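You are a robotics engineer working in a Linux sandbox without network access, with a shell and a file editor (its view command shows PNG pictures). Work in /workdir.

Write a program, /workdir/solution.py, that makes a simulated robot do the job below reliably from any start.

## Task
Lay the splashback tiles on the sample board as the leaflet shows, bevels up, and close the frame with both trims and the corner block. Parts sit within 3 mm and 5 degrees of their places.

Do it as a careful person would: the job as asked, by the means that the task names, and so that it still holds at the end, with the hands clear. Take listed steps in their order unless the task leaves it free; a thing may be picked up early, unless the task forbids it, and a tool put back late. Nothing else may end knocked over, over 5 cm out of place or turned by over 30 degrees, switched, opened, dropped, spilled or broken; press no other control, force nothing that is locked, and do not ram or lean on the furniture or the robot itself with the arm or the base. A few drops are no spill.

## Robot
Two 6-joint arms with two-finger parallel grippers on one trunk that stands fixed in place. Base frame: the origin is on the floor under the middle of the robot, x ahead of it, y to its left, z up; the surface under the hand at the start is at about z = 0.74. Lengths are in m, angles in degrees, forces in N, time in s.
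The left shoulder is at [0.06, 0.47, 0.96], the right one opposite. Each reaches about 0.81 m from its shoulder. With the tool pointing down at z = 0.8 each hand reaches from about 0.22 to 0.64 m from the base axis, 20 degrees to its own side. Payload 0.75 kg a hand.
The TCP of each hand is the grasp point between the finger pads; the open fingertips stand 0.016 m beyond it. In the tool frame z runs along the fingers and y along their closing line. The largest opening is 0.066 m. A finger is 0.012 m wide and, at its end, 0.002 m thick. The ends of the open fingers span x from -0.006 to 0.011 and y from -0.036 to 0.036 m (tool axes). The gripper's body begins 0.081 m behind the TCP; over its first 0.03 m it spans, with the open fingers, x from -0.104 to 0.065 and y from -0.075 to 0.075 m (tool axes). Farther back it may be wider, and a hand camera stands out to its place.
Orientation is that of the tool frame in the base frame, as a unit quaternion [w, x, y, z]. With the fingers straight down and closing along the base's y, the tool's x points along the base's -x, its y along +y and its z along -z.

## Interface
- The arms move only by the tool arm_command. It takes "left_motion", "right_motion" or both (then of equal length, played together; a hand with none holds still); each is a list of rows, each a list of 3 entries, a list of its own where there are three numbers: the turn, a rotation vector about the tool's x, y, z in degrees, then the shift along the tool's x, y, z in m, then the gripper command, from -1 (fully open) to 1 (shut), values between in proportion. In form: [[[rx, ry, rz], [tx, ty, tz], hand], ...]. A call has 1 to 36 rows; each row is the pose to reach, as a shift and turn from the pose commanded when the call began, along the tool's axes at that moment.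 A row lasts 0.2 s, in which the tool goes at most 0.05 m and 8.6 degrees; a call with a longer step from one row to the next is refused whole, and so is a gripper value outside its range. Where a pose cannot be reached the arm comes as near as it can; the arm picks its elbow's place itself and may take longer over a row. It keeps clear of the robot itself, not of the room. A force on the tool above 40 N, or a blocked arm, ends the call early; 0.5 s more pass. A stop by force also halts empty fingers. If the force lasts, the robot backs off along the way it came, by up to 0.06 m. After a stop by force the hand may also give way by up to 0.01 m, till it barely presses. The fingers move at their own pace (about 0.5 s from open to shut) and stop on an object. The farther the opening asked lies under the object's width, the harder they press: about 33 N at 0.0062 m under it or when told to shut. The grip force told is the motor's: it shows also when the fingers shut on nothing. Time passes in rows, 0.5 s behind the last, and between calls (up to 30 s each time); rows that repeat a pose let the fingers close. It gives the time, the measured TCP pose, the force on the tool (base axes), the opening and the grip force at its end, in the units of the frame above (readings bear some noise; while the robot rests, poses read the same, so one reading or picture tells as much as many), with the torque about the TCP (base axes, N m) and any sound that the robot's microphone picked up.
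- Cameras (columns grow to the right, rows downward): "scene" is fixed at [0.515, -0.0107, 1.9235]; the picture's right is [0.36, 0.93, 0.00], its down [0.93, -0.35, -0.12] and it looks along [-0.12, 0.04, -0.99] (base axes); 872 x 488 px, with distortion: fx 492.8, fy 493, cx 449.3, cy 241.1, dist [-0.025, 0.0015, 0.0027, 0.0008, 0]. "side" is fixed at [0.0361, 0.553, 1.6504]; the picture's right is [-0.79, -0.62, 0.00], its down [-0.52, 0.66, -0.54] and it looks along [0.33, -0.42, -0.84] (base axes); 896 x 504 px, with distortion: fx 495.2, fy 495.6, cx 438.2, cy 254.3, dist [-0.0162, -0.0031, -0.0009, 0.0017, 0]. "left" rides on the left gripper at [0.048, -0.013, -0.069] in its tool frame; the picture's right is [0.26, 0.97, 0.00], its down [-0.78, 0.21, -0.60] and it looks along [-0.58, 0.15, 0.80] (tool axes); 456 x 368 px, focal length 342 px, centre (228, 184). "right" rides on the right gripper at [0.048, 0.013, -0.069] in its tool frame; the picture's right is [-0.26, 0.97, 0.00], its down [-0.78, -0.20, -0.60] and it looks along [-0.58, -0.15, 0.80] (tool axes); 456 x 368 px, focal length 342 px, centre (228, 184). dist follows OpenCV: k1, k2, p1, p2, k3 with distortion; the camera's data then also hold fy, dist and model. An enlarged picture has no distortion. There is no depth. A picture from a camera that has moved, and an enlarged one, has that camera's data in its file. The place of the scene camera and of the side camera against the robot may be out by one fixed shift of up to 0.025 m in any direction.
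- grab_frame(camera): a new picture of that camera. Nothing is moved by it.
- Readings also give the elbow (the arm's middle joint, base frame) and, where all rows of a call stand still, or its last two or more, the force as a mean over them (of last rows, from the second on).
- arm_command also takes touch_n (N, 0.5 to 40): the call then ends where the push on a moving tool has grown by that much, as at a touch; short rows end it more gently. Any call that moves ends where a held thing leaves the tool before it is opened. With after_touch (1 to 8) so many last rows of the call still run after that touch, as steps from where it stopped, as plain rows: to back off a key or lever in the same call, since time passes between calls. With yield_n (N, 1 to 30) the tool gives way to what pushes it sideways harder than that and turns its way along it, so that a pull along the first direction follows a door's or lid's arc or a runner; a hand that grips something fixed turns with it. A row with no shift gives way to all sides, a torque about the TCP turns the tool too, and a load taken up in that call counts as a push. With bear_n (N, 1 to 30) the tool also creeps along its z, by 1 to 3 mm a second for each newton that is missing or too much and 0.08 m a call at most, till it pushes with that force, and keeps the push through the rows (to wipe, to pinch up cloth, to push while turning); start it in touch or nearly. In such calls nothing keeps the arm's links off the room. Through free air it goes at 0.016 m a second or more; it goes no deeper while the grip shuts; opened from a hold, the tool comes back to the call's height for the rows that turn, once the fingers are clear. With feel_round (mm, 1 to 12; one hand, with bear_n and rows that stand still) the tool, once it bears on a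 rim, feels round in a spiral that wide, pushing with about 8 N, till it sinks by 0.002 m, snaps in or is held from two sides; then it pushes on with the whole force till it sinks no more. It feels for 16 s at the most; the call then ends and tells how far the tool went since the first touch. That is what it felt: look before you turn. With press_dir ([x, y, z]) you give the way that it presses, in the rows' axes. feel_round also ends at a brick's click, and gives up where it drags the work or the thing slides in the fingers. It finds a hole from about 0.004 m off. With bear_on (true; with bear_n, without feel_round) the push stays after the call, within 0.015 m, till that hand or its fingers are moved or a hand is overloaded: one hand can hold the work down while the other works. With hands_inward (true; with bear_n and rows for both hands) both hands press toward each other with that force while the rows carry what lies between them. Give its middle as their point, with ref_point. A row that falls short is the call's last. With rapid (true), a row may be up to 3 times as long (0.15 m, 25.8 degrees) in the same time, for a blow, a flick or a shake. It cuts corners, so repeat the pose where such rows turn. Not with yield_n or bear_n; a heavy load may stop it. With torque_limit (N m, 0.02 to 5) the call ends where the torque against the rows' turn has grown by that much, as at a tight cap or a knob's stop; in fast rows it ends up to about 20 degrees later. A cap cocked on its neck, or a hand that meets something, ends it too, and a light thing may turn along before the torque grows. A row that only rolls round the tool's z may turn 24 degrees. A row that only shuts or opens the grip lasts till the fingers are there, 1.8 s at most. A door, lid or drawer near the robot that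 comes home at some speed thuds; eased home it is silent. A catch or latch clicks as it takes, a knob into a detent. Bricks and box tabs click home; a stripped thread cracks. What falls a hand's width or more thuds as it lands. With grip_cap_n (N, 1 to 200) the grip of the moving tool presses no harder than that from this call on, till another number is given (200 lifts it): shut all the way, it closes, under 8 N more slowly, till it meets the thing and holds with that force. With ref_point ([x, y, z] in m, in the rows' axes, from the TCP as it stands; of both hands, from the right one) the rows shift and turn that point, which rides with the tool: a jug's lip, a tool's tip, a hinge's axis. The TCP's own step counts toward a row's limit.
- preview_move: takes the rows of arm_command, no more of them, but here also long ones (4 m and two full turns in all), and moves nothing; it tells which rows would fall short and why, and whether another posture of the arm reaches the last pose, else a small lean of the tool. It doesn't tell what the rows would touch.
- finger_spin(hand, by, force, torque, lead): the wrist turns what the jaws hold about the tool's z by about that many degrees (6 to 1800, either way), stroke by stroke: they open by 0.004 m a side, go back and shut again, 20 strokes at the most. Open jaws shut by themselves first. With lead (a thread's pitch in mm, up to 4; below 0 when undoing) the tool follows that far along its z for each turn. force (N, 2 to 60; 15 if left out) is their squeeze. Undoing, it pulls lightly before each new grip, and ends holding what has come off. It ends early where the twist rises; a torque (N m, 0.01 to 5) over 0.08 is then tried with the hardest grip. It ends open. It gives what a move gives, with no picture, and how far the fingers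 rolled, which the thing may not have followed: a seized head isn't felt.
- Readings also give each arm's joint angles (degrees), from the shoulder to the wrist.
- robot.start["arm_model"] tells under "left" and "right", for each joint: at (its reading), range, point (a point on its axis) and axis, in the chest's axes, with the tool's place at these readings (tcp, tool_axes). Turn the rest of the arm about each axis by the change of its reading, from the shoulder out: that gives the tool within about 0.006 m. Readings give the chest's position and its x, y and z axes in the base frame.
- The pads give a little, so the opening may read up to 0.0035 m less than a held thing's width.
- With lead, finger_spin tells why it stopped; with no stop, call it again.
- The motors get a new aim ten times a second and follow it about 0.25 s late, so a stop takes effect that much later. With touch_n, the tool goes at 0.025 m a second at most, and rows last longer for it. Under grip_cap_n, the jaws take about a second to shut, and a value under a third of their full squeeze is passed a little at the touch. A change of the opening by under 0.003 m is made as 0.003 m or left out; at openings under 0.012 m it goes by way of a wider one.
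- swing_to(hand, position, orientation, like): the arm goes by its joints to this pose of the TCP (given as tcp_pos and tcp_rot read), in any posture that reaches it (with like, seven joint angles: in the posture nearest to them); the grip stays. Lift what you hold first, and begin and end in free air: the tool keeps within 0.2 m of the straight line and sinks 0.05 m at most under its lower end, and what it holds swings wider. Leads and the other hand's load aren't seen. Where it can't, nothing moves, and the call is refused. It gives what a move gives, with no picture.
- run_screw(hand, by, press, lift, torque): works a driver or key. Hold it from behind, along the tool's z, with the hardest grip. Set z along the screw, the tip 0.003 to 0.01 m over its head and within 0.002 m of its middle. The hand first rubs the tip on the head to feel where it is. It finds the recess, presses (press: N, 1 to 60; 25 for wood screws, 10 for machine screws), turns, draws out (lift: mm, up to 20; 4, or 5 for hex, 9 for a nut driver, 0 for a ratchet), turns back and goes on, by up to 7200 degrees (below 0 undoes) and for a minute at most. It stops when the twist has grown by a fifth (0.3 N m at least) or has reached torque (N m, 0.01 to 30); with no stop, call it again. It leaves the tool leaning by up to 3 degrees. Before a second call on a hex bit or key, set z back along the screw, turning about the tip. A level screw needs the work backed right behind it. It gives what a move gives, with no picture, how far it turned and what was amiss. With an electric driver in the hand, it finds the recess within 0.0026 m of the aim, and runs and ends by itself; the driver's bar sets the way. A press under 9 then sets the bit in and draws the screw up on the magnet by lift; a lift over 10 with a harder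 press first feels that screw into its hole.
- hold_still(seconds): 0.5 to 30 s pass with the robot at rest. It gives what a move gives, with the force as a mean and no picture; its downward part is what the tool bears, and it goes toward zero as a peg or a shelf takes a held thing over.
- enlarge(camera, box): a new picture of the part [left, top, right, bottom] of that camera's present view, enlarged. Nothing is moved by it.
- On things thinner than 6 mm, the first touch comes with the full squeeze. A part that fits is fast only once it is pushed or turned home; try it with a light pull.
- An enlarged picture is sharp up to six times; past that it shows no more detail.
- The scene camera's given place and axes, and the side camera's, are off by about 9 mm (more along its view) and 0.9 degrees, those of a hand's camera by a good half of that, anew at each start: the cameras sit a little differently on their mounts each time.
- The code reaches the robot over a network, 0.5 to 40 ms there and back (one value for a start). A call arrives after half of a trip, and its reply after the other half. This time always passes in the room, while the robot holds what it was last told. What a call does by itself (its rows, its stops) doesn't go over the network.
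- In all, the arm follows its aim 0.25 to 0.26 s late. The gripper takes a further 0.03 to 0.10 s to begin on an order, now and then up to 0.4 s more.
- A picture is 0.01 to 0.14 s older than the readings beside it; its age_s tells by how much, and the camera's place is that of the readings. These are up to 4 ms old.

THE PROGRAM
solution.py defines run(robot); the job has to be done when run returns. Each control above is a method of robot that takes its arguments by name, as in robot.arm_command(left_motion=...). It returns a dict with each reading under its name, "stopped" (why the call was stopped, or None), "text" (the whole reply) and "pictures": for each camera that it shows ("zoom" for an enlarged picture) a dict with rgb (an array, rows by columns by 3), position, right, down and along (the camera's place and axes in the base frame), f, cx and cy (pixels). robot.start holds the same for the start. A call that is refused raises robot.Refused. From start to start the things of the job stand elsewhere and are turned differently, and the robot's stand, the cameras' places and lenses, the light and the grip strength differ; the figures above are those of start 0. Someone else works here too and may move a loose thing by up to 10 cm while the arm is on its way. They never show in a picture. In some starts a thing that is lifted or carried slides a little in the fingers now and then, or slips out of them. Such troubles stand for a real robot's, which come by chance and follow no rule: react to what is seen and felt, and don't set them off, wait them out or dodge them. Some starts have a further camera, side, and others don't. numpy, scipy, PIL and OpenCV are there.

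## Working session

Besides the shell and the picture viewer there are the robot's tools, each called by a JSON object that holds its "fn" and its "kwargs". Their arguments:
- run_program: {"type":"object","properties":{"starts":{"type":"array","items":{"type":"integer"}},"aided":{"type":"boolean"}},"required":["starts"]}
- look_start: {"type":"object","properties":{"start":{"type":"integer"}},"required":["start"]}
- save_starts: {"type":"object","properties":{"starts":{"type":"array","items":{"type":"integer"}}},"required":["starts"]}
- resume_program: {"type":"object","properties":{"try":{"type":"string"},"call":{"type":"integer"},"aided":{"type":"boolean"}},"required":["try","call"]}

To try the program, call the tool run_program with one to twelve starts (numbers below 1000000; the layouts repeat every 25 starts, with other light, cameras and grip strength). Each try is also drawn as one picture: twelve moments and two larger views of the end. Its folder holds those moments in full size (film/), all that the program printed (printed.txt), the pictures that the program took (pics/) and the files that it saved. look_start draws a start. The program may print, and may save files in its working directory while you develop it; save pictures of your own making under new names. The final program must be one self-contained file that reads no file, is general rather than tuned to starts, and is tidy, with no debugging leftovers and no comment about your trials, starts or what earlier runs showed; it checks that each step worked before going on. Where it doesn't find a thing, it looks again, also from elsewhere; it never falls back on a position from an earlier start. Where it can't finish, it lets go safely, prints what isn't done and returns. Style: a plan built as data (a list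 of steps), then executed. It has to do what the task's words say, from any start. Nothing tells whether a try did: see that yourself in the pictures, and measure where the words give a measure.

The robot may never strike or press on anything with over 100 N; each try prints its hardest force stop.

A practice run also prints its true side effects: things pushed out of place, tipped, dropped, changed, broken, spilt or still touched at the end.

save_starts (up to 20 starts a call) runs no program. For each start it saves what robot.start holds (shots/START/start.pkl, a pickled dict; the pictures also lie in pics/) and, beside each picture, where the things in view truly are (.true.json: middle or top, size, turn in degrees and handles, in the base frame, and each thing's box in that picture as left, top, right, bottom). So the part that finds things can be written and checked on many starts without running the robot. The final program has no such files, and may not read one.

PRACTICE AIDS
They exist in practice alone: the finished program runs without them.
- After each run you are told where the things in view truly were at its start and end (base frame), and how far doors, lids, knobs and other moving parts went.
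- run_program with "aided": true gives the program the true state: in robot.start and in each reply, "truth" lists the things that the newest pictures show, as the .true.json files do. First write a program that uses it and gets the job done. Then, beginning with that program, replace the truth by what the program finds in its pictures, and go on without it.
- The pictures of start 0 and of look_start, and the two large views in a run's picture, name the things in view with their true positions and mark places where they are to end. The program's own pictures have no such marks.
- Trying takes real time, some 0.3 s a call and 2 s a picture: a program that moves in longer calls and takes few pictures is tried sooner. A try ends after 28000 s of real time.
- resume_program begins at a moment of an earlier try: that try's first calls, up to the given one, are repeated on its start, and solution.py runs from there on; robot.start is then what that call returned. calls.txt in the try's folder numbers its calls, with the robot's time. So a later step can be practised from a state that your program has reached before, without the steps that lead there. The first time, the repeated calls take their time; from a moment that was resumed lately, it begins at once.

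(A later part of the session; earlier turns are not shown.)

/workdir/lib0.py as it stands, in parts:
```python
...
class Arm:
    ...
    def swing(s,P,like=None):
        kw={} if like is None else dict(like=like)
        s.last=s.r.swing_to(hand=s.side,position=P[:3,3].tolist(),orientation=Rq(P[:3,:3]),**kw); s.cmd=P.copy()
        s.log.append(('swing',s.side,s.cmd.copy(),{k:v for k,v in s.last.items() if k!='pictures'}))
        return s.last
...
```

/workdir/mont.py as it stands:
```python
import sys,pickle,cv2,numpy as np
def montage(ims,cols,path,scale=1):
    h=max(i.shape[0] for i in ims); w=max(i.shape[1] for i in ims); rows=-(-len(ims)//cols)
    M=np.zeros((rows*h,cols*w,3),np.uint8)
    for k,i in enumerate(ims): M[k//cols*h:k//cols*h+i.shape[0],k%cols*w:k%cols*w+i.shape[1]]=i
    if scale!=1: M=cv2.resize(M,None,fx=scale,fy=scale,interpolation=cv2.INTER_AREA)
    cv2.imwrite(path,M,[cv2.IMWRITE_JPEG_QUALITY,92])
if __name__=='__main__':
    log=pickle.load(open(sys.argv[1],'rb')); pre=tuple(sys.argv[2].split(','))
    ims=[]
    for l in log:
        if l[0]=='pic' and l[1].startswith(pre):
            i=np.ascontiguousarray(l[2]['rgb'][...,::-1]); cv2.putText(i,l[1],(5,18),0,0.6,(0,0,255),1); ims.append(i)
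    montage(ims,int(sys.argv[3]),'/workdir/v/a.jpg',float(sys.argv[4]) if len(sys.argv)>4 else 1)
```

{"fn": "run_program", "kwargs": {"starts": [8,12,22,3]}}

```text
start 8: the program ran to its end; ended at 272 s after 140 calls; force stops 0; side effects: none; picture: runs/006_start8/film.png
truly, at the start (base frame, m): black tile middle [0.34, 0.468, 0.745], turned -83.0 degrees; black tile middle [0.44, 0.218, 0.745], turned 70.0 degrees; black tile middle [0.352, -0.283, 0.745], turned -179.0 degrees; grey half tile middle [0.53, -0.297, 0.745], turned -120.0 degrees; grey tile middle [0.345, 0.244, 0.745], turned -75.0 degrees; grey tile middle [0.714, 0.324, 0.745], turned 64.0 degrees; grey half tile middle [0.699, -0.469, 0.745], turned -79.0 degrees; black tile middle [0.607, 0.212, 0.745], turned 104.0 degrees; green tile middle [0.338, -0.415, 0.745], turned -54.0 degrees; black tile middle [0.588, 0.345, 0.745], turned 60.0 degrees; grey half tile middle [0.47, -0.408, 0.745], turned 22.0 degrees; grey tile middle [0.466, 0.401, 0.745], turned 42.0 degrees; grey tile middle [0.525, 0.215, 0.745], turned -88.0 degrees; grey half tile middle [0.67, -0.293, 0.745], turned -114.0 degrees; short oak trim middle [0.658, -0.384, 0.747], turned -17.0 degrees; long oak trim middle [0.351, -0.026, 0.747], turned -94.0 degrees
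truly, at the end (base frame, m): black tile middle [0.34, 0.468, 0.745], turned -83.0 degrees; black tile middle [0.44, 0.218, 0.745], turned 70.0 degrees; black tile middle [0.352, -0.283, 0.745], turned -179.0 degrees; grey half tile middle [0.53, -0.297, 0.745], turned -120.0 degrees; grey tile middle [0.345, 0.244, 0.745], turned -75.0 degrees; grey tile middle [0.714, 0.324, 0.745], turned 64.0 degrees; grey half tile middle [0.699, -0.469, 0.745], turned -79.0 degrees; black tile middle [0.607, 0.212, 0.745], turned 104.0 degrees; green tile middle [0.338, -0.415, 0.745], turned -54.0 degrees; black tile middle [0.588, 0.345, 0.745], turned 60.0 degrees; grey half tile middle [0.47, -0.408, 0.745], turned 22.0 degrees; grey tile middle [0.466, 0.401, 0.745], turned 42.0 degrees; grey tile middle [0.525, 0.215, 0.745], turned -88.0 degrees; grey half tile middle [0.67, -0.293, 0.745], turned -114.0 degrees; short oak trim middle [0.658, -0.384, 0.747], turned -17.0 degrees; long oak trim middle [0.351, -0.026, 0.747], turned -94.0 degrees

start 12: the program ran to its end; ended at 279 s after 136 calls; force stops 0; side effects: none; picture: runs/006_start12/film.png
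truly, at the start (base frame, m): black tile middle [0.238, 0.506, 0.745], turned -61.0 degrees; black tile middle [0.353, 0.312, 0.745], turned -96.0 degrees; black tile middle [0.248, -0.191, 0.745], turned -131.0 degrees; grey half tile middle [0.346, -0.26, 0.745], turned 167.0 degrees; grey tile middle [0.238, 0.356, 0.745], turned 159.0 degrees; grey tile middle [0.445, 0.446, 0.745], turned 65.0 degrees; grey half tile middle [0.439, -0.338, 0.745], turned -124.0 degrees; black tile middle [0.535, 0.34, 0.745], turned -174.0 degrees; green tile middle [0.234, -0.335, 0.745], turned 95.0 degrees; black tile middle [0.695, 0.365, 0.745], turned 102.0 degrees; grey half tile middle [0.5, -0.461, 0.745], turned -10.0 degrees; grey tile middle [0.355, 0.469, 0.745], turned -85.0 degrees; grey tile middle [0.436, 0.281, 0.745], turned -89.0 degrees; grey half tile middle [0.43, -0.204, 0.745], turned 156.0 degrees; short oak trim middle [0.614, -0.299, 0.747], turned 69.0 degrees; long oak trim middle [0.225, 0.146, 0.747], turned -98.0 degrees
truly, at the end (base frame, m): black tile middle [0.238, 0.506, 0.745], turned -61.0 degrees; black tile middle [0.353, 0.312, 0.745], turned -96.0 degrees; black tile middle [0.248, -0.191, 0.745], turned -131.0 degrees; grey half tile middle [0.346, -0.26, 0.745], turned 167.0 degrees; grey tile middle [0.238, 0.356, 0.745], turned 159.0 degrees; grey tile middle [0.445, 0.446, 0.745], turned 65.0 degrees; grey half tile middle [0.439, -0.338, 0.745], turned -124.0 degrees; black tile middle [0.535, 0.34, 0.745], turned -174.0 degrees; green tile middle [0.234, -0.335, 0.745], turned 95.0 degrees; black tile middle [0.695, 0.365, 0.745], turned 102.0 degrees; grey half tile middle [0.5, -0.461, 0.745], turned -10.0 degrees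; grey tile middle [0.355, 0.469, 0.745], turned -85.0 degrees; grey tile middle [0.436, 0.281, 0.745], turned -89.0 degrees; grey half tile middle [0.43, -0.204, 0.745], turned 156.0 degrees; short oak trim middle [0.614, -0.299, 0.747], turned 69.0 degrees; long oak trim middle [0.225, 0.146, 0.747], turned -98.0 degrees

start 22: the program ran to its end; ended at 243 s after 130 calls; force stops 0; side effects: none; picture: runs/006_start22/film.png
truly, at the start (base frame, m): black tile middle [0.364, 0.38, 0.745], turned -56.0 degrees; black tile middle [0.446, 0.201, 0.745], turned -90.0 degrees; black tile middle [0.403, -0.33, 0.745], turned -60.0 degrees; grey half tile middle [0.627, -0.252, 0.745], turned -171.0 degrees; grey tile middle [0.336, 0.174, 0.745], turned -105.0 degrees; grey tile middle [0.487, 0.305, 0.745], turned -164.0 degrees; grey half tile middle [0.688, -0.369, 0.745], turned -58.0 degrees; black tile middle [0.726, 0.242, 0.745], turned -19.0 degrees; green tile middle [0.445, -0.568, 0.745], turned -158.0 degrees; black tile middle [0.647, 0.45, 0.745], turned -91.0 degrees; grey half tile middle [0.403, -0.469, 0.745], turned -17.0 degrees; grey tile middle [0.491, 0.484, 0.745], turned -32.0 degrees; grey tile middle [0.598, 0.191, 0.745], turned 65.0 degrees; grey half tile middle [0.537, -0.316, 0.745], turned 29.0 degrees; short oak trim middle [0.609, -0.462, 0.747], turned -176.0 degrees; long oak trim middle [0.313, -0.067, 0.747], turned -89.0 degrees
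truly, at the end (base frame, m): black tile middle [0.364, 0.38, 0.745], turned -56.0 degrees; black tile middle [0.446, 0.201, 0.745], turned -90.0 degrees; black tile middle [0.403, -0.33, 0.745], turned -60.0 degrees; grey half tile middle [0.627, -0.252, 0.745], turned -171.0 degrees; grey tile middle [0.336, 0.174, 0.745], turned -105.0 degrees; grey tile middle [0.487, 0.305, 0.745], turned -164.0 degrees; grey half tile middle [0.688, -0.369, 0.745], turned -58.0 degrees; black tile middle [0.726, 0.242, 0.745], turned -19.0 degrees; green tile middle [0.445, -0.568, 0.745], turned -158.0 degrees; black tile middle [0.647, 0.45, 0.745], turned -91.0 degrees; grey half tile middle [0.403, -0.469, 0.745], turned -17.0 degrees; grey tile middle [0.491, 0.484, 0.745], turned -32.0 degrees; grey tile middle [0.598, 0.191, 0.745], turned 65.0 degrees; grey half tile middle [0.537, -0.316, 0.745], turned 29.0 degrees; short oak trim middle [0.609, -0.462, 0.747], turned -176.0 degrees; long oak trim middle [0.313, -0.067, 0.747], turned -89.0 degrees

start 3: the program ran to its end; ended at 260 s after 134 calls; force stops 0; side effects: none; picture: runs/006_start3/film.png
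truly, at the start (base frame, m): black tile middle [0.384, 0.435, 0.745], turned 125.0 degrees; black tile middle [0.729, 0.391, 0.745], turned -85.0 degrees; black tile middle [0.406, -0.299, 0.745], turned -143.0 degrees; grey half tile middle [0.396, -0.506, 0.745], turned -25.0 degrees; grey tile middle [0.396, 0.285, 0.745], turned -84.0 degrees; grey tile middle [0.497, 0.199, 0.745], turned -60.0 degrees; grey half tile middle [0.596, -0.344, 0.745], turned 11.0 degrees; black tile middle [0.68, 0.244, 0.745], turned -38.0 degrees; green tile middle [0.5, -0.547, 0.745], turned 25.0 degrees; black tile middle [0.617, 0.401, 0.745], turned 115.0 degrees; grey half tile middle [0.481, -0.405, 0.745], turned 97.0 degrees; grey tile middle [0.501, 0.339, 0.745], turned -100.0 degrees; grey tile middle [0.497, 0.438, 0.745], turned 2.0 degrees; grey half tile middle [0.58, -0.435, 0.745], turned 50.0 degrees; short oak trim middle [0.72, -0.406, 0.747], turned 50.0 degrees; long oak trim middle [0.387, -0.058, 0.747], turned -85.0 degrees
truly, at the end (base frame, m): black tile middle [0.384, 0.435, 0.745], turned 125.0 degrees; black tile middle [0.729, 0.391, 0.745], turned -85.0 degrees; black tile middle [0.406, -0.299, 0.745], turned -143.0 degrees; grey half tile middle [0.396, -0.506, 0.745], turned -25.0 degrees; grey tile middle [0.396, 0.285, 0.745], turned -84.0 degrees; grey tile middle [0.497, 0.199, 0.745], turned -60.0 degrees; grey half tile middle [0.596, -0.344, 0.745], turned 11.0 degrees; black tile middle [0.68, 0.244, 0.745], turned -38.0 degrees; green tile middle [0.5, -0.547, 0.745], turned 25.0 degrees; black tile middle [0.617, 0.401, 0.745], turned 115.0 degrees; grey half tile middle [0.481, -0.405, 0.745], turned 97.0 degrees; grey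 tile middle [0.501, 0.339, 0.745], turned -100.0 degrees; grey tile middle [0.497, 0.438, 0.745], turned 2.0 degrees; grey half tile middle [0.58, -0.435, 0.745], turned 50.0 degrees; short oak trim middle [0.72, -0.406, 0.747], turned 50.0 degrees; long oak trim middle [0.387, -0.058, 0.747], turned -85.0 degrees
```

```bash
cd /workdir
python3 - <<'EOF'
import pickle,cv2,numpy as np
from mont import montage
ims=[]
for s,t in((8,'c0'),(22,'c0'),(3,'c0'),(22,'c1')):
    log=pickle.load(open(f'runs/006_start{s}/log.pkl','rb'))
    ims+=[l[2]['rgb'][...,::-1] for l in log if l[0]=='pic' and l[1]==t]
montage(ims,2,'v/a.jpg')
EOF
```

```text
(no output)
```

View /workdir/v/a.jpg

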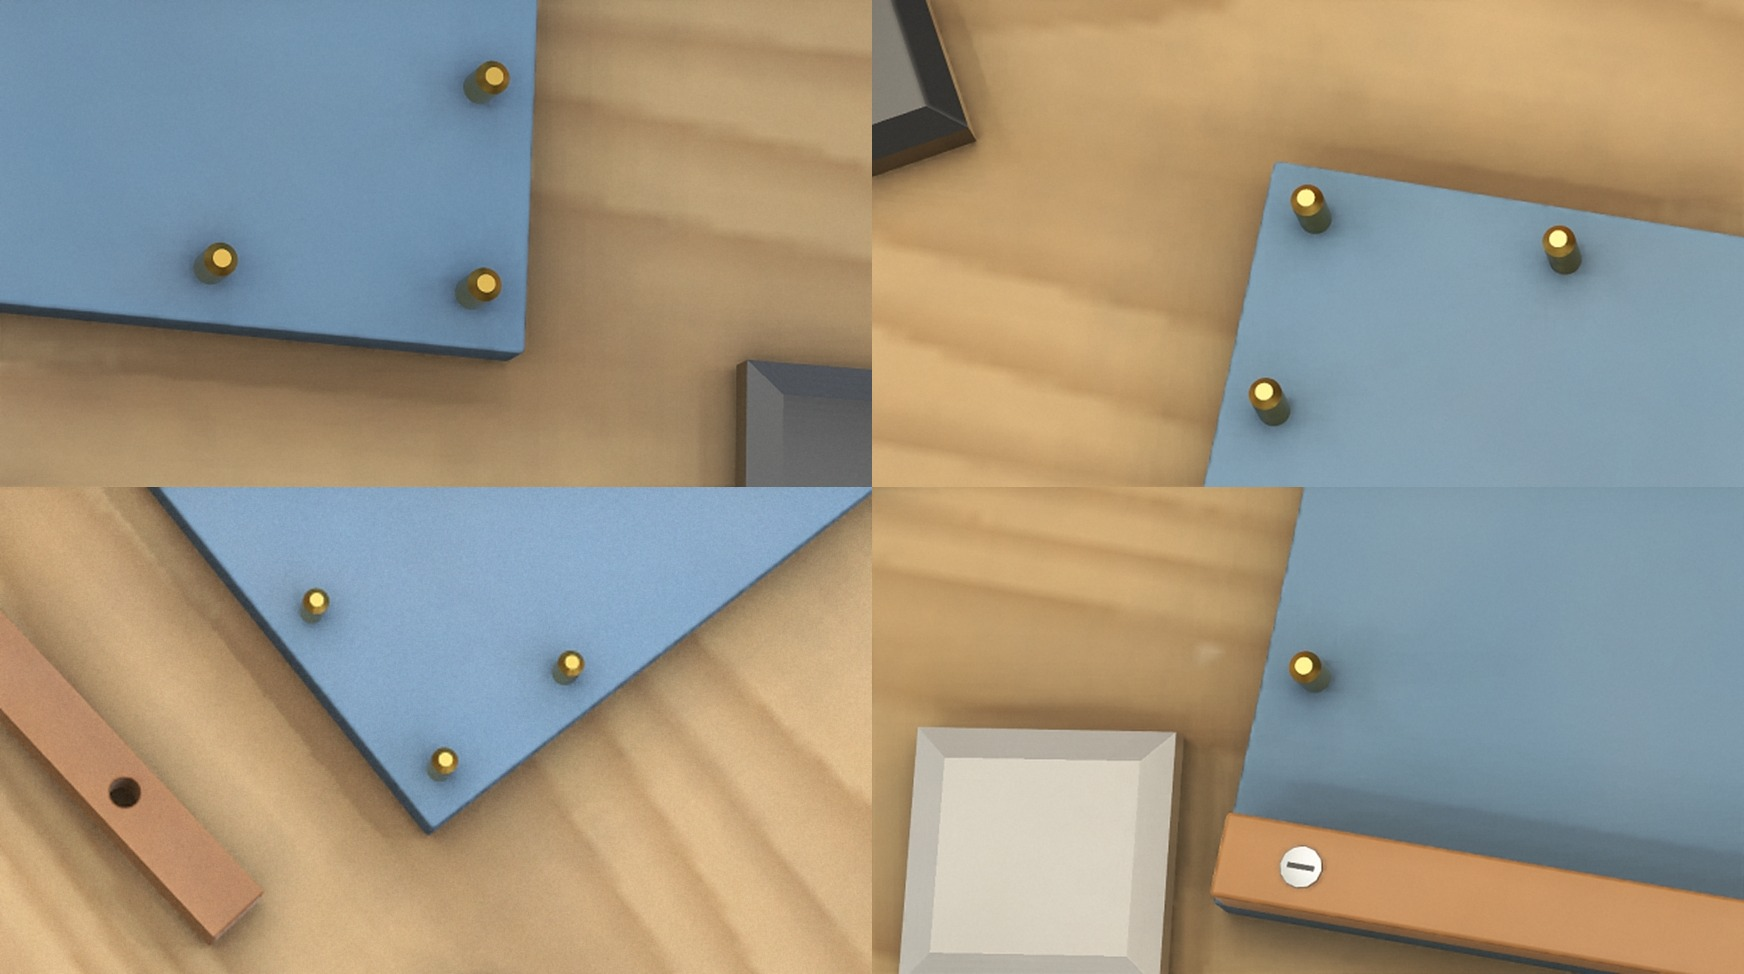

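```bash
mkdir -p /workdir/src && cd /workdir && cat > src/a_base.py <<'EOF'
"""Lays the splashback sample: four rows of tiles, then the corner block and both trims."""
import itertools
from dataclasses import dataclass

import cv2
import numpy as np
from scipy.spatial.transform import Rotation

MM = 1e-3
DEG = np.pi / 180
TABLE_Z = 0.74
UP = np.array([0.0, 0.0, 1.0])


# ---------------------------------------------------------------- geometry

def turn(vector):
    return cv2.Rodrigues(np.asarray(vector, float))[0]


def turn_vector(rotation):
    return Rotation.from_matrix(rotation).as_rotvec()


def rot_x(a):
    c, s = np.cos(a), np.sin(a)
    return np.array([[1, 0, 0], [0, c, -s], [0, s, c]])


def rot_y(a):
    c, s = np.cos(a), np.sin(a)
    return np.array([[c, 0, s], [0, 1, 0], [-s, 0, c]])


def rot_z(a):
    c, s = np.cos(a), np.sin(a)
    return np.array([[c, -s, 0], [s, c, 0], [0, 0, 1]])


def frame(rotation=None, place=(0, 0, 0)):
    pose = np.eye(4)
    if rotation is not None:
        pose[:3, :3] = rotation
    pose[:3, 3] = place
    return pose


def flat(x, y, z, yaw=0.0):
    return frame(rot_z(yaw), (x, y, z))


def inverse(pose):
    return frame(pose[:3, :3].T, -pose[:3, :3].T @ pose[:3, 3])


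def apply(pose, points):
    return np.asarray(points) @ pose[:3, :3].T + pose[:3, 3]


def shifted(pose, shift):
    return frame(pose[:3, :3], pose[:3, 3] + shift)


def nudged(pose, step):
    """The pose moved by step: a shift, then a turn about its own origin, both in outer axes."""
    return frame(turn(step[3:]) @ pose[:3, :3], pose[:3, 3] + step[:3])


def difference(pose, origin):
    """The step that nudges origin to pose."""
    return np.r_[pose[:3, 3] - origin[:3, 3], turn_vector(pose[:3, :3] @ origin[:3, :3].T)]


def yaw_of(pose):
    return np.arctan2(pose[1, 0], pose[0, 0])


def wrap(angle, period=2 * np.pi):
    return (angle + period / 2) % period - period / 2


def unit(vector):
    return vector / (np.linalg.norm(vector, axis=-1, keepdims=True) + 1e-12)


def heading(angle):
    return np.array([np.cos(angle), np.sin(angle), 0.0])


def spread(shift, height, tilt, yaw):
    """Standard deviations of a step, from millimetres and degrees."""
    return np.array([shift * MM, shift * MM, height * MM, tilt * DEG, tilt * DEG, yaw * DEG])
EOF
cat > src/b_shapes.py <<'EOF'


# ---------------------------------------------------------------- the things of the job

# Tints as log(red / green), log(green / blue) under white light.
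TINTS = {"wood": (0.20, 0.36), "neutral": (0.0, -0.02), "green": (-0.75, 0.30),
         "blue": (-0.28, -0.22), "oak": (0.42, 0.45), "brass": (0.22, 0.95)}


class Prism:
    """An upright convex solid whose top edge may be bevelled; stations line its sides."""

    def __init__(self, corners, bottom, top, tint, bevel=(0.0, 0.0), pitch=3 * MM):
        corners = np.asarray(corners, float)
        sides = np.roll(corners, -1, 0) - corners
        width, drop = bevel
        self.corners, self.bottom, self.top, self.tint = corners, bottom, top, tint
        normals, offsets = [UP, -UP], [top, -bottom]
        points, along, outward = [], [], []
        for corner, side in zip(corners, sides):
            length = np.linalg.norm(side)
            tangent = np.r_[side / length, 0.0]
            out = np.cross(tangent, UP)
            start = np.r_[corner, 0.0]
            normals.append(out)
            offsets.append(out @ start)
            if width:
                slope = unit(out * drop + UP * width)
                normals.append(slope)
                offsets.append(slope @ (start + UP * (top - drop)))
            margin = min(length / 2, max(width, 1.5 * MM))
            for t in np.linspace(margin, length - margin, 1 + int((length - 2 * margin) / pitch)):
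                foot = start + tangent * t
                crease = foot - out * width + UP * top if width else np.full(3, np.nan)
                points.append([foot + UP * bottom, foot + UP * (top - drop), crease])
                along.append(tangent)
                outward.append(out)
        self.normals, self.offsets = np.array(normals), np.array(offsets)
        self.points, self.along, self.outward = map(np.array, (points, along, outward))
        self.middle = np.r_[corners.mean(0), (bottom + top) / 2]
        self.radius = np.linalg.norm(np.r_[corners[0], top] - self.middle)

    def depth(self, points):
        """How far each point lies inside; negative outside."""
        return (self.offsets - points @ self.normals.T).min(-1)


def rectangle(x, y, length, width):
    return np.array([(-1, -1), (1, -1), (1, 1), (-1, 1)]) * (length / 2, width / 2) + (x, y)


def circle(x, y, radius, sides=8):
    angles = (np.arange(sides) + 0.5) * 2 * np.pi / sides
    return np.c_[np.cos(angles), np.sin(angles)] * radius / np.cos(np.pi / sides) + (x, y)


@dataclass(eq=False)
class Shape:
    """A thing's solids in its own frame: origin under its middle, x along its length."""
    solids: list
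    size: tuple
    holes: tuple = ()

    @property
    def period(self):
        return np.pi if self.size[0] > 1.5 * self.size[1] else np.pi / 2


def tile_shape(length, tint):
    size = (length, TILE_WIDTH, TILE_HEIGHT)
    return Shape([Prism(rectangle(0, 0, *size[:2]), 0, TILE_HEIGHT, tint, BEVEL)], size)


def trim_shape(length, tint, holes):
    solids = [Prism(rectangle(0, 0, length, TRIM_WIDTH), 0, TRIM_HEIGHT, tint)]
    solids += [Prism(circle(x, 0, HOLE_RADIUS), TRIM_HEIGHT, TRIM_HEIGHT + 0.05 * MM, "hole")
               for x in holes]
    return Shape(solids, (length, TRIM_WIDTH, TRIM_HEIGHT), holes)


def board_shape():
    """Origin: on the table under the inner corner of the two fixed trims; x away, y left."""
    w, top = TRIM_WIDTH, SLAB + TRIM_HEIGHT
    solids = [Prism(rectangle(-DEPTH / 2, -SPAN / 2, DEPTH + 2 * w, SPAN + 2 * w), 0, SLAB, "blue"),
              Prism(rectangle(w / 2, -SPAN / 2, w, SPAN + 2 * w), SLAB, top, "oak"),
              Prism(rectangle(-(DEPTH + w) / 2, w / 2, DEPTH + w, w), SLAB, top, "oak")]
    solids += [Prism(circle(x, y, PIN_RADIUS), SLAB, SLAB + PIN_HEIGHT, "brass", PIN_TIP)
               for x, y in PINS]
    solids += [Prism(circle(x, y, SCREW_RADIUS), top, top + 0.5 * MM, "neutral") for x, y in SCREWS]
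    return Shape(solids, (DEPTH + 2 * w, SPAN + 2 * w, top))


TILE_LENGTH, TILE_WIDTH, TILE_HEIGHT = 98 * MM, 48.5 * MM, 10 * MM
BEVEL = (6 * MM, 3 * MM)
TRIM_WIDTH, TRIM_HEIGHT, HOLE_RADIUS = 16 * MM, 14 * MM, 3.5 * MM
DEPTH, SPAN, SLAB = 198 * MM, 297 * MM, 9 * MM
PIN_RADIUS, PIN_HEIGHT, PIN_TIP = 3 * MM, 12 * MM, (1.5 * MM, 2.5 * MM)
LONG_HOLE, SHORT_HOLE = 108.5 * MM, 69 * MM
SCREW_RADIUS = 4 * MM
NEAR_LINE, RIGHT_LINE = -DEPTH - TRIM_WIDTH / 2, -SPAN - TRIM_WIDTH / 2
PINS = [(NEAR_LINE, RIGHT_LINE)] + [(NEAR_LINE, -SPAN / 2 + s * LONG_HOLE) for s in (-1, 1)] \
    + [(-DEPTH / 2 + s * SHORT_HOLE, RIGHT_LINE) for s in (-1, 1)]
SCREWS = [(8 * MM, 8 * MM), (8 * MM, -148.5 * MM), (8 * MM, -297 * MM), (-196 * MM, 8 * MM)]
SHAPES = {"black tile": tile_shape(TILE_LENGTH, "neutral"),
          "grey tile": tile_shape(TILE_LENGTH, "neutral"),
          "green tile": tile_shape(TILE_LENGTH, "green"),
          "half tile": tile_shape(TILE_WIDTH, "neutral"),
          "long trim": trim_shape(SPAN, "oak", (-LONG_HOLE, LONG_HOLE)),
          "short trim": trim_shape(DEPTH, "oak", (-SHORT_HOLE, SHORT_HOLE)),
          "corner block": trim_shape(TRIM_WIDTH, "brass", (0.0,)),
          "board": board_shape()}


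@dataclass(eq=False)
class Thing:
    kind: str
    pose: np.ndarray
    laid: bool = False

    @property
    def shape(self):
        return SHAPES[self.kind]

    @property
    def place(self):
        return self.pose[:3, 3]
EOF
cat > src/c_fit.py <<'EOF'


# ---------------------------------------------------------------- fitting models to pictures

class View:
    """An undistorted picture; masks are convex pixel outlines of whatever hides the work."""

    def __init__(self, picture):
        self.rgb = picture["rgb"].astype(np.float32)
        self.f, self.centre = picture["f"], np.array([picture["cx"], picture["cy"]]) - 0.5
        axes = np.array([picture[name] for name in ("right", "down", "along")], float).T
        self.given = frame(Rotation.from_matrix(axes).as_matrix(), picture["position"])
        self.clear = np.ones(self.rgb.shape[:2], np.uint8)

    def project(self, camera, points):
        local = (points - camera[:3, 3]) @ camera[:3, :3]
        return self.centre + self.f * local[..., :2] / np.maximum(local[..., 2:], 1e-3)

    def rays(self, camera, pixels):
        local = np.c_[(pixels - self.centre) / self.f, np.ones(len(pixels))]
        return unit(local @ camera[:3, :3].T)

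    def hide(self, camera, points):
        outline = cv2.convexHull(np.clip(self.project(camera, points), -2e4, 2e4).astype(np.int32))
        cv2.fillConvexPoly(self.clear, outline, 0)

    def sample(self, pixels, image=None):
        """Values of the image at pixels (rows by columns by 2); zero outside it."""
        image = self.rgb if image is None else image
        return cv2.remap(image, pixels.astype(np.float32), None, cv2.INTER_LINEAR)

    def shows(self, pixels):
        if pixels.size == 0:
            return np.zeros(pixels.shape[:-1], bool)
        pixels = np.nan_to_num(pixels, nan=-9.0)
        return self.sample(pixels.reshape(-1, 1, 2), self.clear).reshape(pixels.shape[:-1]) > 0


def tint_of(rgb):
    logs = np.log(rgb + 6.0)
    return logs[..., :2] - logs[..., 1:]


def cast(eye, rays, things, inset=0.0):
    """Distance to the first solid along each ray, and that solid's tint."""
    distance = np.full(len(rays), np.inf)
    tints = np.tile(TINTS["wood"], (len(rays), 1))
    for thing in things:
        origin = (eye - thing.place) @ thing.pose[:3, :3]
        local = rays @ thing.pose[:3, :3]
        for solid in thing.shape.solids:
            if solid.tint == "hole":
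                continue
            to_middle = solid.middle - origin
            near = np.flatnonzero(to_middle @ to_middle - (local @ to_middle) ** 2 < solid.radius ** 2)
            rate = local[near] @ solid.normals.T
            at = (solid.offsets - inset - solid.normals @ origin) / np.where(rate == 0, 1e-12, rate)
            enter = np.where(rate < 0, at, -np.inf).max(1)
            leave = np.where(rate >= 0, at, np.inf).min(1)
            hit = (enter < leave) & (enter > 0) & (enter < distance[near])
            distance[near[hit]] = enter[hit]
            tints[near[hit]] = TINTS[solid.tint]
    return distance, tints


@dataclass
class Edges:
    """Model points, each with the pixel and the normal of the picture edge found for it."""
    view: View
    owner: np.ndarray
    local: np.ndarray
    pixel: np.ndarray
    normal: np.ndarray
    weight: np.ndarray


def find_edges(view, camera, things, reach):
    """Seeks every visible side of the things within reach pixels of where it is expected.

    A side shows up to three parallel lines (foot, shoulder, top of the bevel), which are sought
    together, and only where the tint changes across them as the model says it should.
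    """
    solids = [(i, thing, solid) for i, thing in enumerate(things) for solid in thing.shape.solids]
    owner = np.concatenate([np.full(len(s.points), i) for i, _, s in solids])
    local = np.concatenate([s.points for _, _, s in solids])
    points = np.concatenate([apply(t.pose, s.points) for _, t, s in solids])
    along = np.concatenate([s.along @ t.pose[:3, :3].T for _, t, s in solids])
    inside = np.concatenate([np.tile(TINTS.get(s.tint, (np.nan, np.nan)), (len(s.points), 1))
                             for _, _, s in solids])
    eye = camera[:3, 3]
    pixels = view.project(camera, points)
    keep = view.shows(pixels[:, 1]) & ((points[:, 1] - eye) @ camera[:3, 2] > 0.03)
    owner, local, points, along, inside, pixels = (
        a[keep] for a in (owner, local, points, along, inside, pixels))
    rays = np.nan_to_num(points - eye).reshape(-1, 3)
    first, _ = cast(eye, unit(rays), things, 0.3 * MM)
    seen = (first > np.linalg.norm(rays, axis=1)).reshape(-1, 3) & ~np.isnan(points[..., 0])
    keep = seen[:, 1]
    owner, local, points, along, inside, pixels, seen = (
        a[keep] for a in (owner, local, points, along, inside, pixels, seen))
    pixel = pixels[:, 1]
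    if len(pixel) == 0:
        return Edges(view, owner, local[:, 1], pixel, pixel, np.zeros(0))
    tangent = unit(view.project(camera, points[:, 1] + along * MM) - pixel)
    normal = np.c_[-tangent[:, 1], tangent[:, 0]]
    lines = np.where(seen, np.nan_to_num(((pixels - pixel[:, None]) * normal[:, None]).sum(-1)), 0)
    seen &= np.abs(lines) < 30
    lines = np.where(seen, lines, 0)
    outer = np.maximum(lines[:, 0], 0) + 2.5
    _, outside = cast(eye, view.rays(camera, pixel + normal * outer[:, None]), things)

    pad = int(np.abs(lines).max()) + 6
    steps = np.arange(-reach - pad, reach + pad + 0.1, 0.5)
    track = pixel[:, None] + normal[:, None] * steps[None, :, None]
    profile = sum(view.sample(track + t * tangent[:, None]) for t in (-1.5, -0.5, 0.5, 1.5)) / 4
    free = view.sample(track, view.clear.astype(np.float32))
    slope = np.zeros(track.shape[:2], np.float32)
    slope[:, 2:-2] = np.linalg.norm(profile[:, 4:] - profile[:, :-4], axis=-1)
    slope = cv2.GaussianBlur(slope, (5, 1), 1.0) / (profile.mean((1, 2))[:, None] + 30)
    strength = np.sqrt(slope + 0.02) - np.sqrt(0.02)
    shifts = np.arange(-reach, reach + 0.1, 0.5)
    rows = np.tile(np.arange(len(pixel))[:, None], (1, len(shifts)))

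    def at(image, offset):
        return view.sample(np.dstack([(shifts + offset[:, None] - steps[0]) * 2, rows]), image)

    score = sum(at(strength, lines[:, k]) * seen[:, k:k + 1] for k in range(3))
    within, beyond = at(profile, np.full(len(pixel), -2.0)), at(profile, outer)
    step = np.nan_to_num(outside - inside)
    size = np.linalg.norm(step, axis=1)[:, None]
    change = tint_of(beyond) - tint_of(within)
    share = (change * step[:, None]).sum(-1) / (size ** 2 + 1e-9)
    agreement = np.where(size > 0.1, np.clip((share - 0.15) / 0.4, 0, 1), 0.5)
    darker = np.log((beyond.sum(-1) + 20) / (within.sum(-1) + 20))
    agreement = np.where(np.isnan(inside[:, :1]), np.clip(darker / 0.4, 0, 1), agreement)
    score *= agreement * (at(free, np.full(len(pixel), -3.0)) > 0.99) * (at(free, outer + 1) > 0.99)
    best = np.argmax(score * np.exp(-0.5 * (shifts / reach) ** 2), 1)
    index = np.arange(len(best))
    left, peak, right = (score[index, np.clip(best + k, 0, len(shifts) - 1)] for k in (-1, 0, 1))
    fine = 0.5 * (left - right) / np.minimum(left - 2 * peak + right, -1e-6)
    shift = shifts[best] + 0.5 * np.clip(fine, -1, 1)
    weight = np.clip((peak - 0.08) / 0.3, 0, 1) * (best > 0) * (best < len(shifts) - 1)
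    return Edges(view, owner, local[:, 1], pixel + normal * shift[:, None], normal, weight)


@dataclass
class Fit:
    camera: np.ndarray
    covariance: np.ndarray
    stations: dict
    matched: dict

    def share(self, thing):
        """The part of the thing's visible outline that lies on edges of the picture."""
        return self.matched[thing] / max(self.stations[thing], 1)

    def confirms(self, thing, least=12):
        return self.matched[thing] >= least and self.share(thing) > 0.6


def fit(views, camera, covariance, things, doubts, reaches=(8, 4, 2)):
    """Adjusts the camera, and the things that have a doubt (see spread), to the views' edges."""
    free = [thing for thing in things if thing in doubts]
    priors = [camera] + [thing.pose for thing in free]
    information = np.diag(np.concatenate([np.zeros(6)] + [doubts[t] ** -2.0 for t in free]))
    information[:6, :6] = np.linalg.inv(covariance)
    column = np.array([6 + 6 * free.index(t) if t in free else -1 for t in things])
    for reach in reaches:
        found = [find_edges(view, camera, things, reach) for view in views]
        for scale in (reach, reach / 2, reach / 3, reach / 3):
            now = [camera] + [thing.pose for thing in free]
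            matrix = information.copy()
            pull = -information @ np.concatenate([difference(a, b) for a, b in zip(now, priors)])
            poses = np.array([thing.pose for thing in things])
            stations, matched = np.zeros(len(things)), np.zeros(len(things))
            for edges in found:
                view, owner = edges.view, edges.owner
                arm = np.einsum("nij,nj->ni", poses[owner, :3, :3], edges.local)
                points = arm + poses[owner, :3, 3]
                seen = (points - camera[:3, 3]) @ camera[:3, :3]
                miss = ((view.project(camera, points) - edges.pixel) * edges.normal).sum(1)
                rate = np.c_[edges.normal, -(edges.normal * seen[:, :2]).sum(1) / seen[:, 2]]
                rate = rate * view.f / seen[:, 2:] @ camera[:3, :3].T
                jacobian = np.zeros((len(miss), len(pull)))
                jacobian[:, :6] = -np.c_[rate, np.cross(points - camera[:3, 3], rate)]
                moving = np.flatnonzero(column[owner] >= 0)
                jacobian[moving[:, None], column[owner[moving], None] + np.arange(6)] = \
                    np.c_[rate, np.cross(arm, rate)][moving]
                weight = edges.weight / (1 + (miss / scale) ** 2) ** 2 / max(scale, 1.0) ** 2
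                matrix += jacobian.T @ (jacobian * weight[:, None])
                pull -= jacobian.T @ (weight * miss)
                stations += np.bincount(owner, minlength=len(things))
                matched += np.bincount(owner, (edges.weight > 0.15) & (np.abs(miss) < 1.2), len(things))
            step = np.linalg.solve(matrix, pull).reshape(-1, 6)
            camera = nudged(camera, step[0])
            for thing, own in zip(free, step[1:]):
                thing.pose = nudged(thing.pose, own)
    return Fit(camera, np.linalg.inv(matrix)[:6, :6], dict(zip(things, stations)), dict(zip(things, matched)))
EOF
cat > src/d_find.py <<'EOF'


# ---------------------------------------------------------------- finding things on the table

CELL = 2 * MM


class TableMap:
    """The views laid flat on the table: rows run along x, columns along y."""

    def __init__(self, views, camera, low, high):
        self.low = np.array(low, float)
        xs, ys = (np.arange(a, b, CELL / 2) + CELL / 4 for a, b in zip(low, high))
        xs, ys = xs[:len(xs) // 2 * 2], ys[:len(ys) // 2 * 2]
        grid = np.dstack(np.meshgrid(xs, ys, indexing="ij") + (np.full((len(xs), len(ys)), TABLE_Z + 9 * MM),))
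        rgb, known = np.zeros(grid.shape, np.float32), np.zeros(grid.shape[:2], np.float32)
        for view in sorted(views, key=lambda v: v.f):
            pixels = view.project(camera, grid)
            covered = view.sample(pixels, view.clear.astype(np.float32)) > 0.999
            rgb[covered], known[covered] = view.sample(pixels)[covered], 1
        self.rgb, known = (cv2.resize(a, None, fx=0.5, fy=0.5, interpolation=cv2.INTER_AREA) for a in (rgb, known))
        self.known = known > 0.99
        self.tint = tint_of(self.rgb)
        warm = self.known & (self.tint.sum(-1) > np.percentile(self.tint.sum(-1)[self.known], 50)) \
            & (self.tint[..., 0] > 0)
        self.tint += np.float32(TINTS["wood"]) - np.median(self.tint[warm], 0)

    def point(self, cell):
        return self.low + (np.array(cell) + 0.5) * CELL

    def cells(self, points):
        return (np.asarray(points)[..., :2] - self.low) / CELL - 0.5

    def likeness(self, tint):
        """1 where the map has this tint, 0 where it is wood or unknown."""
        red, yellow = np.moveaxis(self.tint - np.float32(TINTS["wood"]), -1, 0)
        value = {"neutral": np.minimum(-(red + yellow) / 0.3, (red + 0.42) / 0.1),
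                 "green": np.minimum((-red - 0.25) / 0.15, (yellow + 0.45) / 0.1),
                 "blue": np.minimum(-red / 0.3, (-yellow - 0.35) / 0.15),
                 "oak": (red - 0.3 * yellow) / 0.14,
                 "brass": (yellow - 1.5 * np.maximum(red, 0)) / 0.3}[tint]
        return np.clip(value, 0, 1) * self.known

    def search(self, tint, size, yaws, allowed=None, count=1):
        """The best places (score, x, y, yaw) of a rectangle of this tint, set off from around it."""
        likeness = self.likeness(tint).astype(np.float32)
        half = int(np.hypot(*size[:2]) / 2 / CELL) + 6
        offsets = np.dstack(np.mgrid[-half:half + 1, -half:half + 1]) * CELL
        best, best_yaw = np.full(likeness.shape, -1.0, np.float32), np.zeros(likeness.shape)
        for yaw in yaws:
            out = (np.abs(offsets @ rot_z(yaw)[:2, :2]) - np.array(size[:2]) / 2).max(-1)
            core, ring = out < -1 * MM, (out > 2 * MM) & (out < 8 * MM)
            score = cv2.filter2D(likeness, -1, np.float32(core / core.sum() - ring / ring.sum()),
                                 borderType=cv2.BORDER_REPLICATE)
            best_yaw[score > best] = yaw
            best = np.maximum(best, score)
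        if allowed is not None:
            best[~allowed] = -1
        places = []
        for _ in range(count):
            cell = np.unravel_index(np.argmax(best), best.shape)
            places.append((float(best[cell]), *self.point(cell), best_yaw[cell]))
            self.paint(best, flat(*places[-1][1:3], 0, best_yaw[cell]), np.add(size[:2], size[1] * 0.8), -1)
        return places

    def paint(self, image, pose, size, value):
        corners = apply(pose, np.c_[rectangle(0, 0, *size[:2]), np.zeros(4)])
        cv2.fillConvexPoly(image, np.int32(np.round(self.cells(corners)[:, ::-1])), value)
EOF
cat > devlib.py <<'EOF'
import glob,pickle,json,os
for _f in sorted(glob.glob('/workdir/src/*.py')): exec(compile(open(_f).read(),_f,'exec'))
np.set_printoptions(precision=2,suppress=True,linewidth=170)
from mont import montage
def overlay(view,camera,things,reach=3,scale=1):
    im=np.ascontiguousarray(view.rgb[...,::-1]).astype(np.uint8)
    im[view.clear==0]=im[view.clear==0]//2+np.uint8([60,0,60])
    im=cv2.resize(im,None,fx=scale,fy=scale,interpolation=cv2.INTER_CUBIC)
    e=find_edges(view,camera,things,reach)
    if len(e.owner)==0: return im
    poses=np.array([t.pose for t in things]); P=np.einsum('nij,nj->ni',poses[e.owner,:3,:3],e.local)+poses[e.owner,:3,3]
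    px=view.project(camera,P); miss=((px-e.pixel)*e.normal).sum(1)
    for p,m,w in zip(px,miss,e.weight):
        c=(0,255,0) if (w>0.15 and abs(m)<1.2) else (0,0,255)
        cv2.circle(im,tuple(np.int32(np.round(((p+0.5)*scale-0.5)*16)).tolist()),14,c,-1,cv2.LINE_AA,4)
    return im
def truth(s):
    th={}
    for f in glob.glob(f'/workdir/shots/{s%25}/pics/*.true.json'):
        for t in json.load(open(f))['things']: th[(t['name'],tuple(t['centre']))]=t
    return list(th.values())
EOF
cat > t1.py <<'EOF'
from devlib import *
import time
ims=[]
for s in (8,12,22,3):
    log=pickle.load(open(f'runs/006_start{s}/log.pkl','rb'))
    V={l[1]:View(l[2]) for l in log if l[0]=='pic' and l[1][0] in 'bzc'}
    cam=V['board'].given; t0=time.time()
    m=TableMap(list(V.values()),cam,(0.14,-0.7),(0.9,0.7))
    sc,x,y,yaw=m.search('blue',(DEPTH+TRIM_WIDTH,SPAN+TRIM_WIDTH),np.arange(-10,11,2)*DEG)[0]
    board=Thing('board',flat(x,y,TABLE_Z,yaw)@flat((DEPTH+TRIM_WIDTH)/2,(SPAN+TRIM_WIDTH)/2,0)); things=[board]
    print(s,round(sc,2),x,y)
    for kind,tint,n in(('grey tile','neutral',9),('half tile','neutral',4),('green tile','green',1),('long trim','oak',1),('short trim','oak',1),('corner block','brass',1)):
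        sh=SHAPES[kind]; ok=np.ones(m.known.shape,np.uint8)
        for t in things: m.paint(ok,t.pose if t is not board else t.pose@flat(-DEPTH/2,-SPAN/2,0),np.add(t.shape.size[:2],0.008),0)
        r=m.search(tint,sh.size,np.arange(0,sh.period,min(10*DEG,0.008/sh.size[0])),ok>0,n+1)
        print(' ',kind,np.array([a[0] for a in r]))
        things+=[Thing(kind,flat(a[1],a[2],TABLE_Z,a[3])) for a in r[:n]]
    t1=time.time()
    cov=np.diag(np.array([.01,.01,.02,1*DEG,1*DEG,1*DEG])**2)
    F=fit([V[k] for k in V if k[0]!='c'],cam,cov,things,{t:spread(10,0.01,0.01,5) for t in things},(8,5,3,2,2))
    print('  t',t1-t0,time.time()-t1,difference(F.camera,cam)*[1e3,1e3,1e3,57.3,57.3,57.3],np.sqrt(np.diag(F.covariance))*[1e3,1e3,1e3,57.3,57.3,57.3],np.array([F.share(t) for t in things]))
    tr=np.array([t['centre'][:2] for t in truth(s)]); E=np.array([t.place[:2] for t in things[1:-1]])
    G=np.array([tr[np.argmin(np.linalg.norm(tr-e,axis=1))] for e in E])
    A,_=cv2.estimateAffinePartial2D(E,G,ransacReprojThreshold=0.02); res=E@A[:,:2].T+A[:,2]-G
    print('  scale',np.hypot(*A[0,:2]),'res mm',np.abs(res).max()*1e3,res.std()*1e3)
    pickle.dump((F.camera,[(t.kind,t.pose) for t in things]),open(f'v/world{s}.pkl','wb'))
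    if s in(22,3): ims+=[overlay(V[k],F.camera,things) for k in('c0','z3')]
montage(ims,2,'v/a.jpg')
EOF
python3 t1.py
```

```text
8 0.73 0.48900000000000005 -0.06499999999999995
  grey tile [0.98 0.97 0.97 0.96 0.96 0.95 0.95 0.95 0.91 0.66]
  half tile [0.92 0.92 0.92 0.91 0.61]
  green tile [1.   0.23]
  long trim [0.8  0.52]
  short trim [0.75 0.34]
  corner block [0.91 0.79]
  t 5.383466482162476 0.5991170406341553 [-1.38 -3.8  -0.54  0.18 -0.04  0.02] [2.8  3.07 0.59 0.06 0.08 0.34] [0.84 1.   0.98 1.   0.99 0.98 0.96 1.   1.   1.   1.   0.97 0.94 0.97 1.   0.86 0.92 0.89]
  scale 1.0099134706657993 res mm 1.2844195365743216 0.5493256978601191
12 0.65 0.41300000000000003 0.02100000000000002
  grey tile [0.99 0.96 0.96 0.95 0.95 0.94 0.92 0.86 0.84 0.64]
  half tile [0.93 0.92 0.92 0.91 0.57]
  green tile [1.   0.55]
  long trim [0.64 0.37]
  short trim [0.52 0.33]
  corner block [0.95 0.79]
  t 5.2040488719940186 0.7771189212799072 [  4.44 -23.88  -5.63   1.14   0.23  -0.08] [2.59 3.15 0.55 0.06 0.06 0.33] [0.78 0.99 1.   0.97 1.   0.98 1.   1.   0.98 0.89 0.99 0.96 1.   0.98 1.   0.93 0.94 0.8 ]
  scale 1.0104101021957361 res mm 0.7608513427149188 0.36291301704396534
22 0.65 0.497 -0.04699999999999993
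  grey tile [0.98 0.98 0.97 0.97 0.96 0.95 0.95 0.94 0.92 0.64]
  half tile [0.98 0.95 0.93 0.92 0.6 ]
  green tile [0.99 0.45]
  long trim [0.63 0.37]
  short trim [0.55 0.25]
  corner block [0.93 0.64]
  t 5.207724571228027 0.671689510345459 [-7.13  0.95 13.68 -0.01 -0.52  0.01] [2.67 2.93 0.55 0.06 0.07 0.33] [0.69 0.98 1.   0.99 0.99 1.   1.   1.   0.99 0.92 1.   1.   0.97 1.   0.97 0.48 0.94 0.84]
  scale 1.0119307903751287 res mm 4.985058012831112 1.1020146731483764
3 0.63 0.555 -0.06499999999999995
  grey tile [0.98 0.97 0.95 0.95 0.95 0.94 0.94 0.93 0.93 0.53]
  half tile [0.95 0.93 0.92 0.91 0.54]
  green tile [1.   0.13]
  long trim [0.67 0.37]
  short trim [0.53 0.31]
  corner block [0.94 0.53]
  t 5.041883707046509 0.7662794589996338 [21.09 -8.94  1.6   0.43  1.12 -0.03] [2.98 3.01 0.79 0.06 0.08 0.31] [0.94 0.98 1.   1.   0.99 1.   1.   1.   1.   0.99 1.   0.98 0.98 1.   0.98 0.45 0.9  1.  ]
  scale 1.009406742456811 res mm 2.3560925152955603 0.7003677257645604
```

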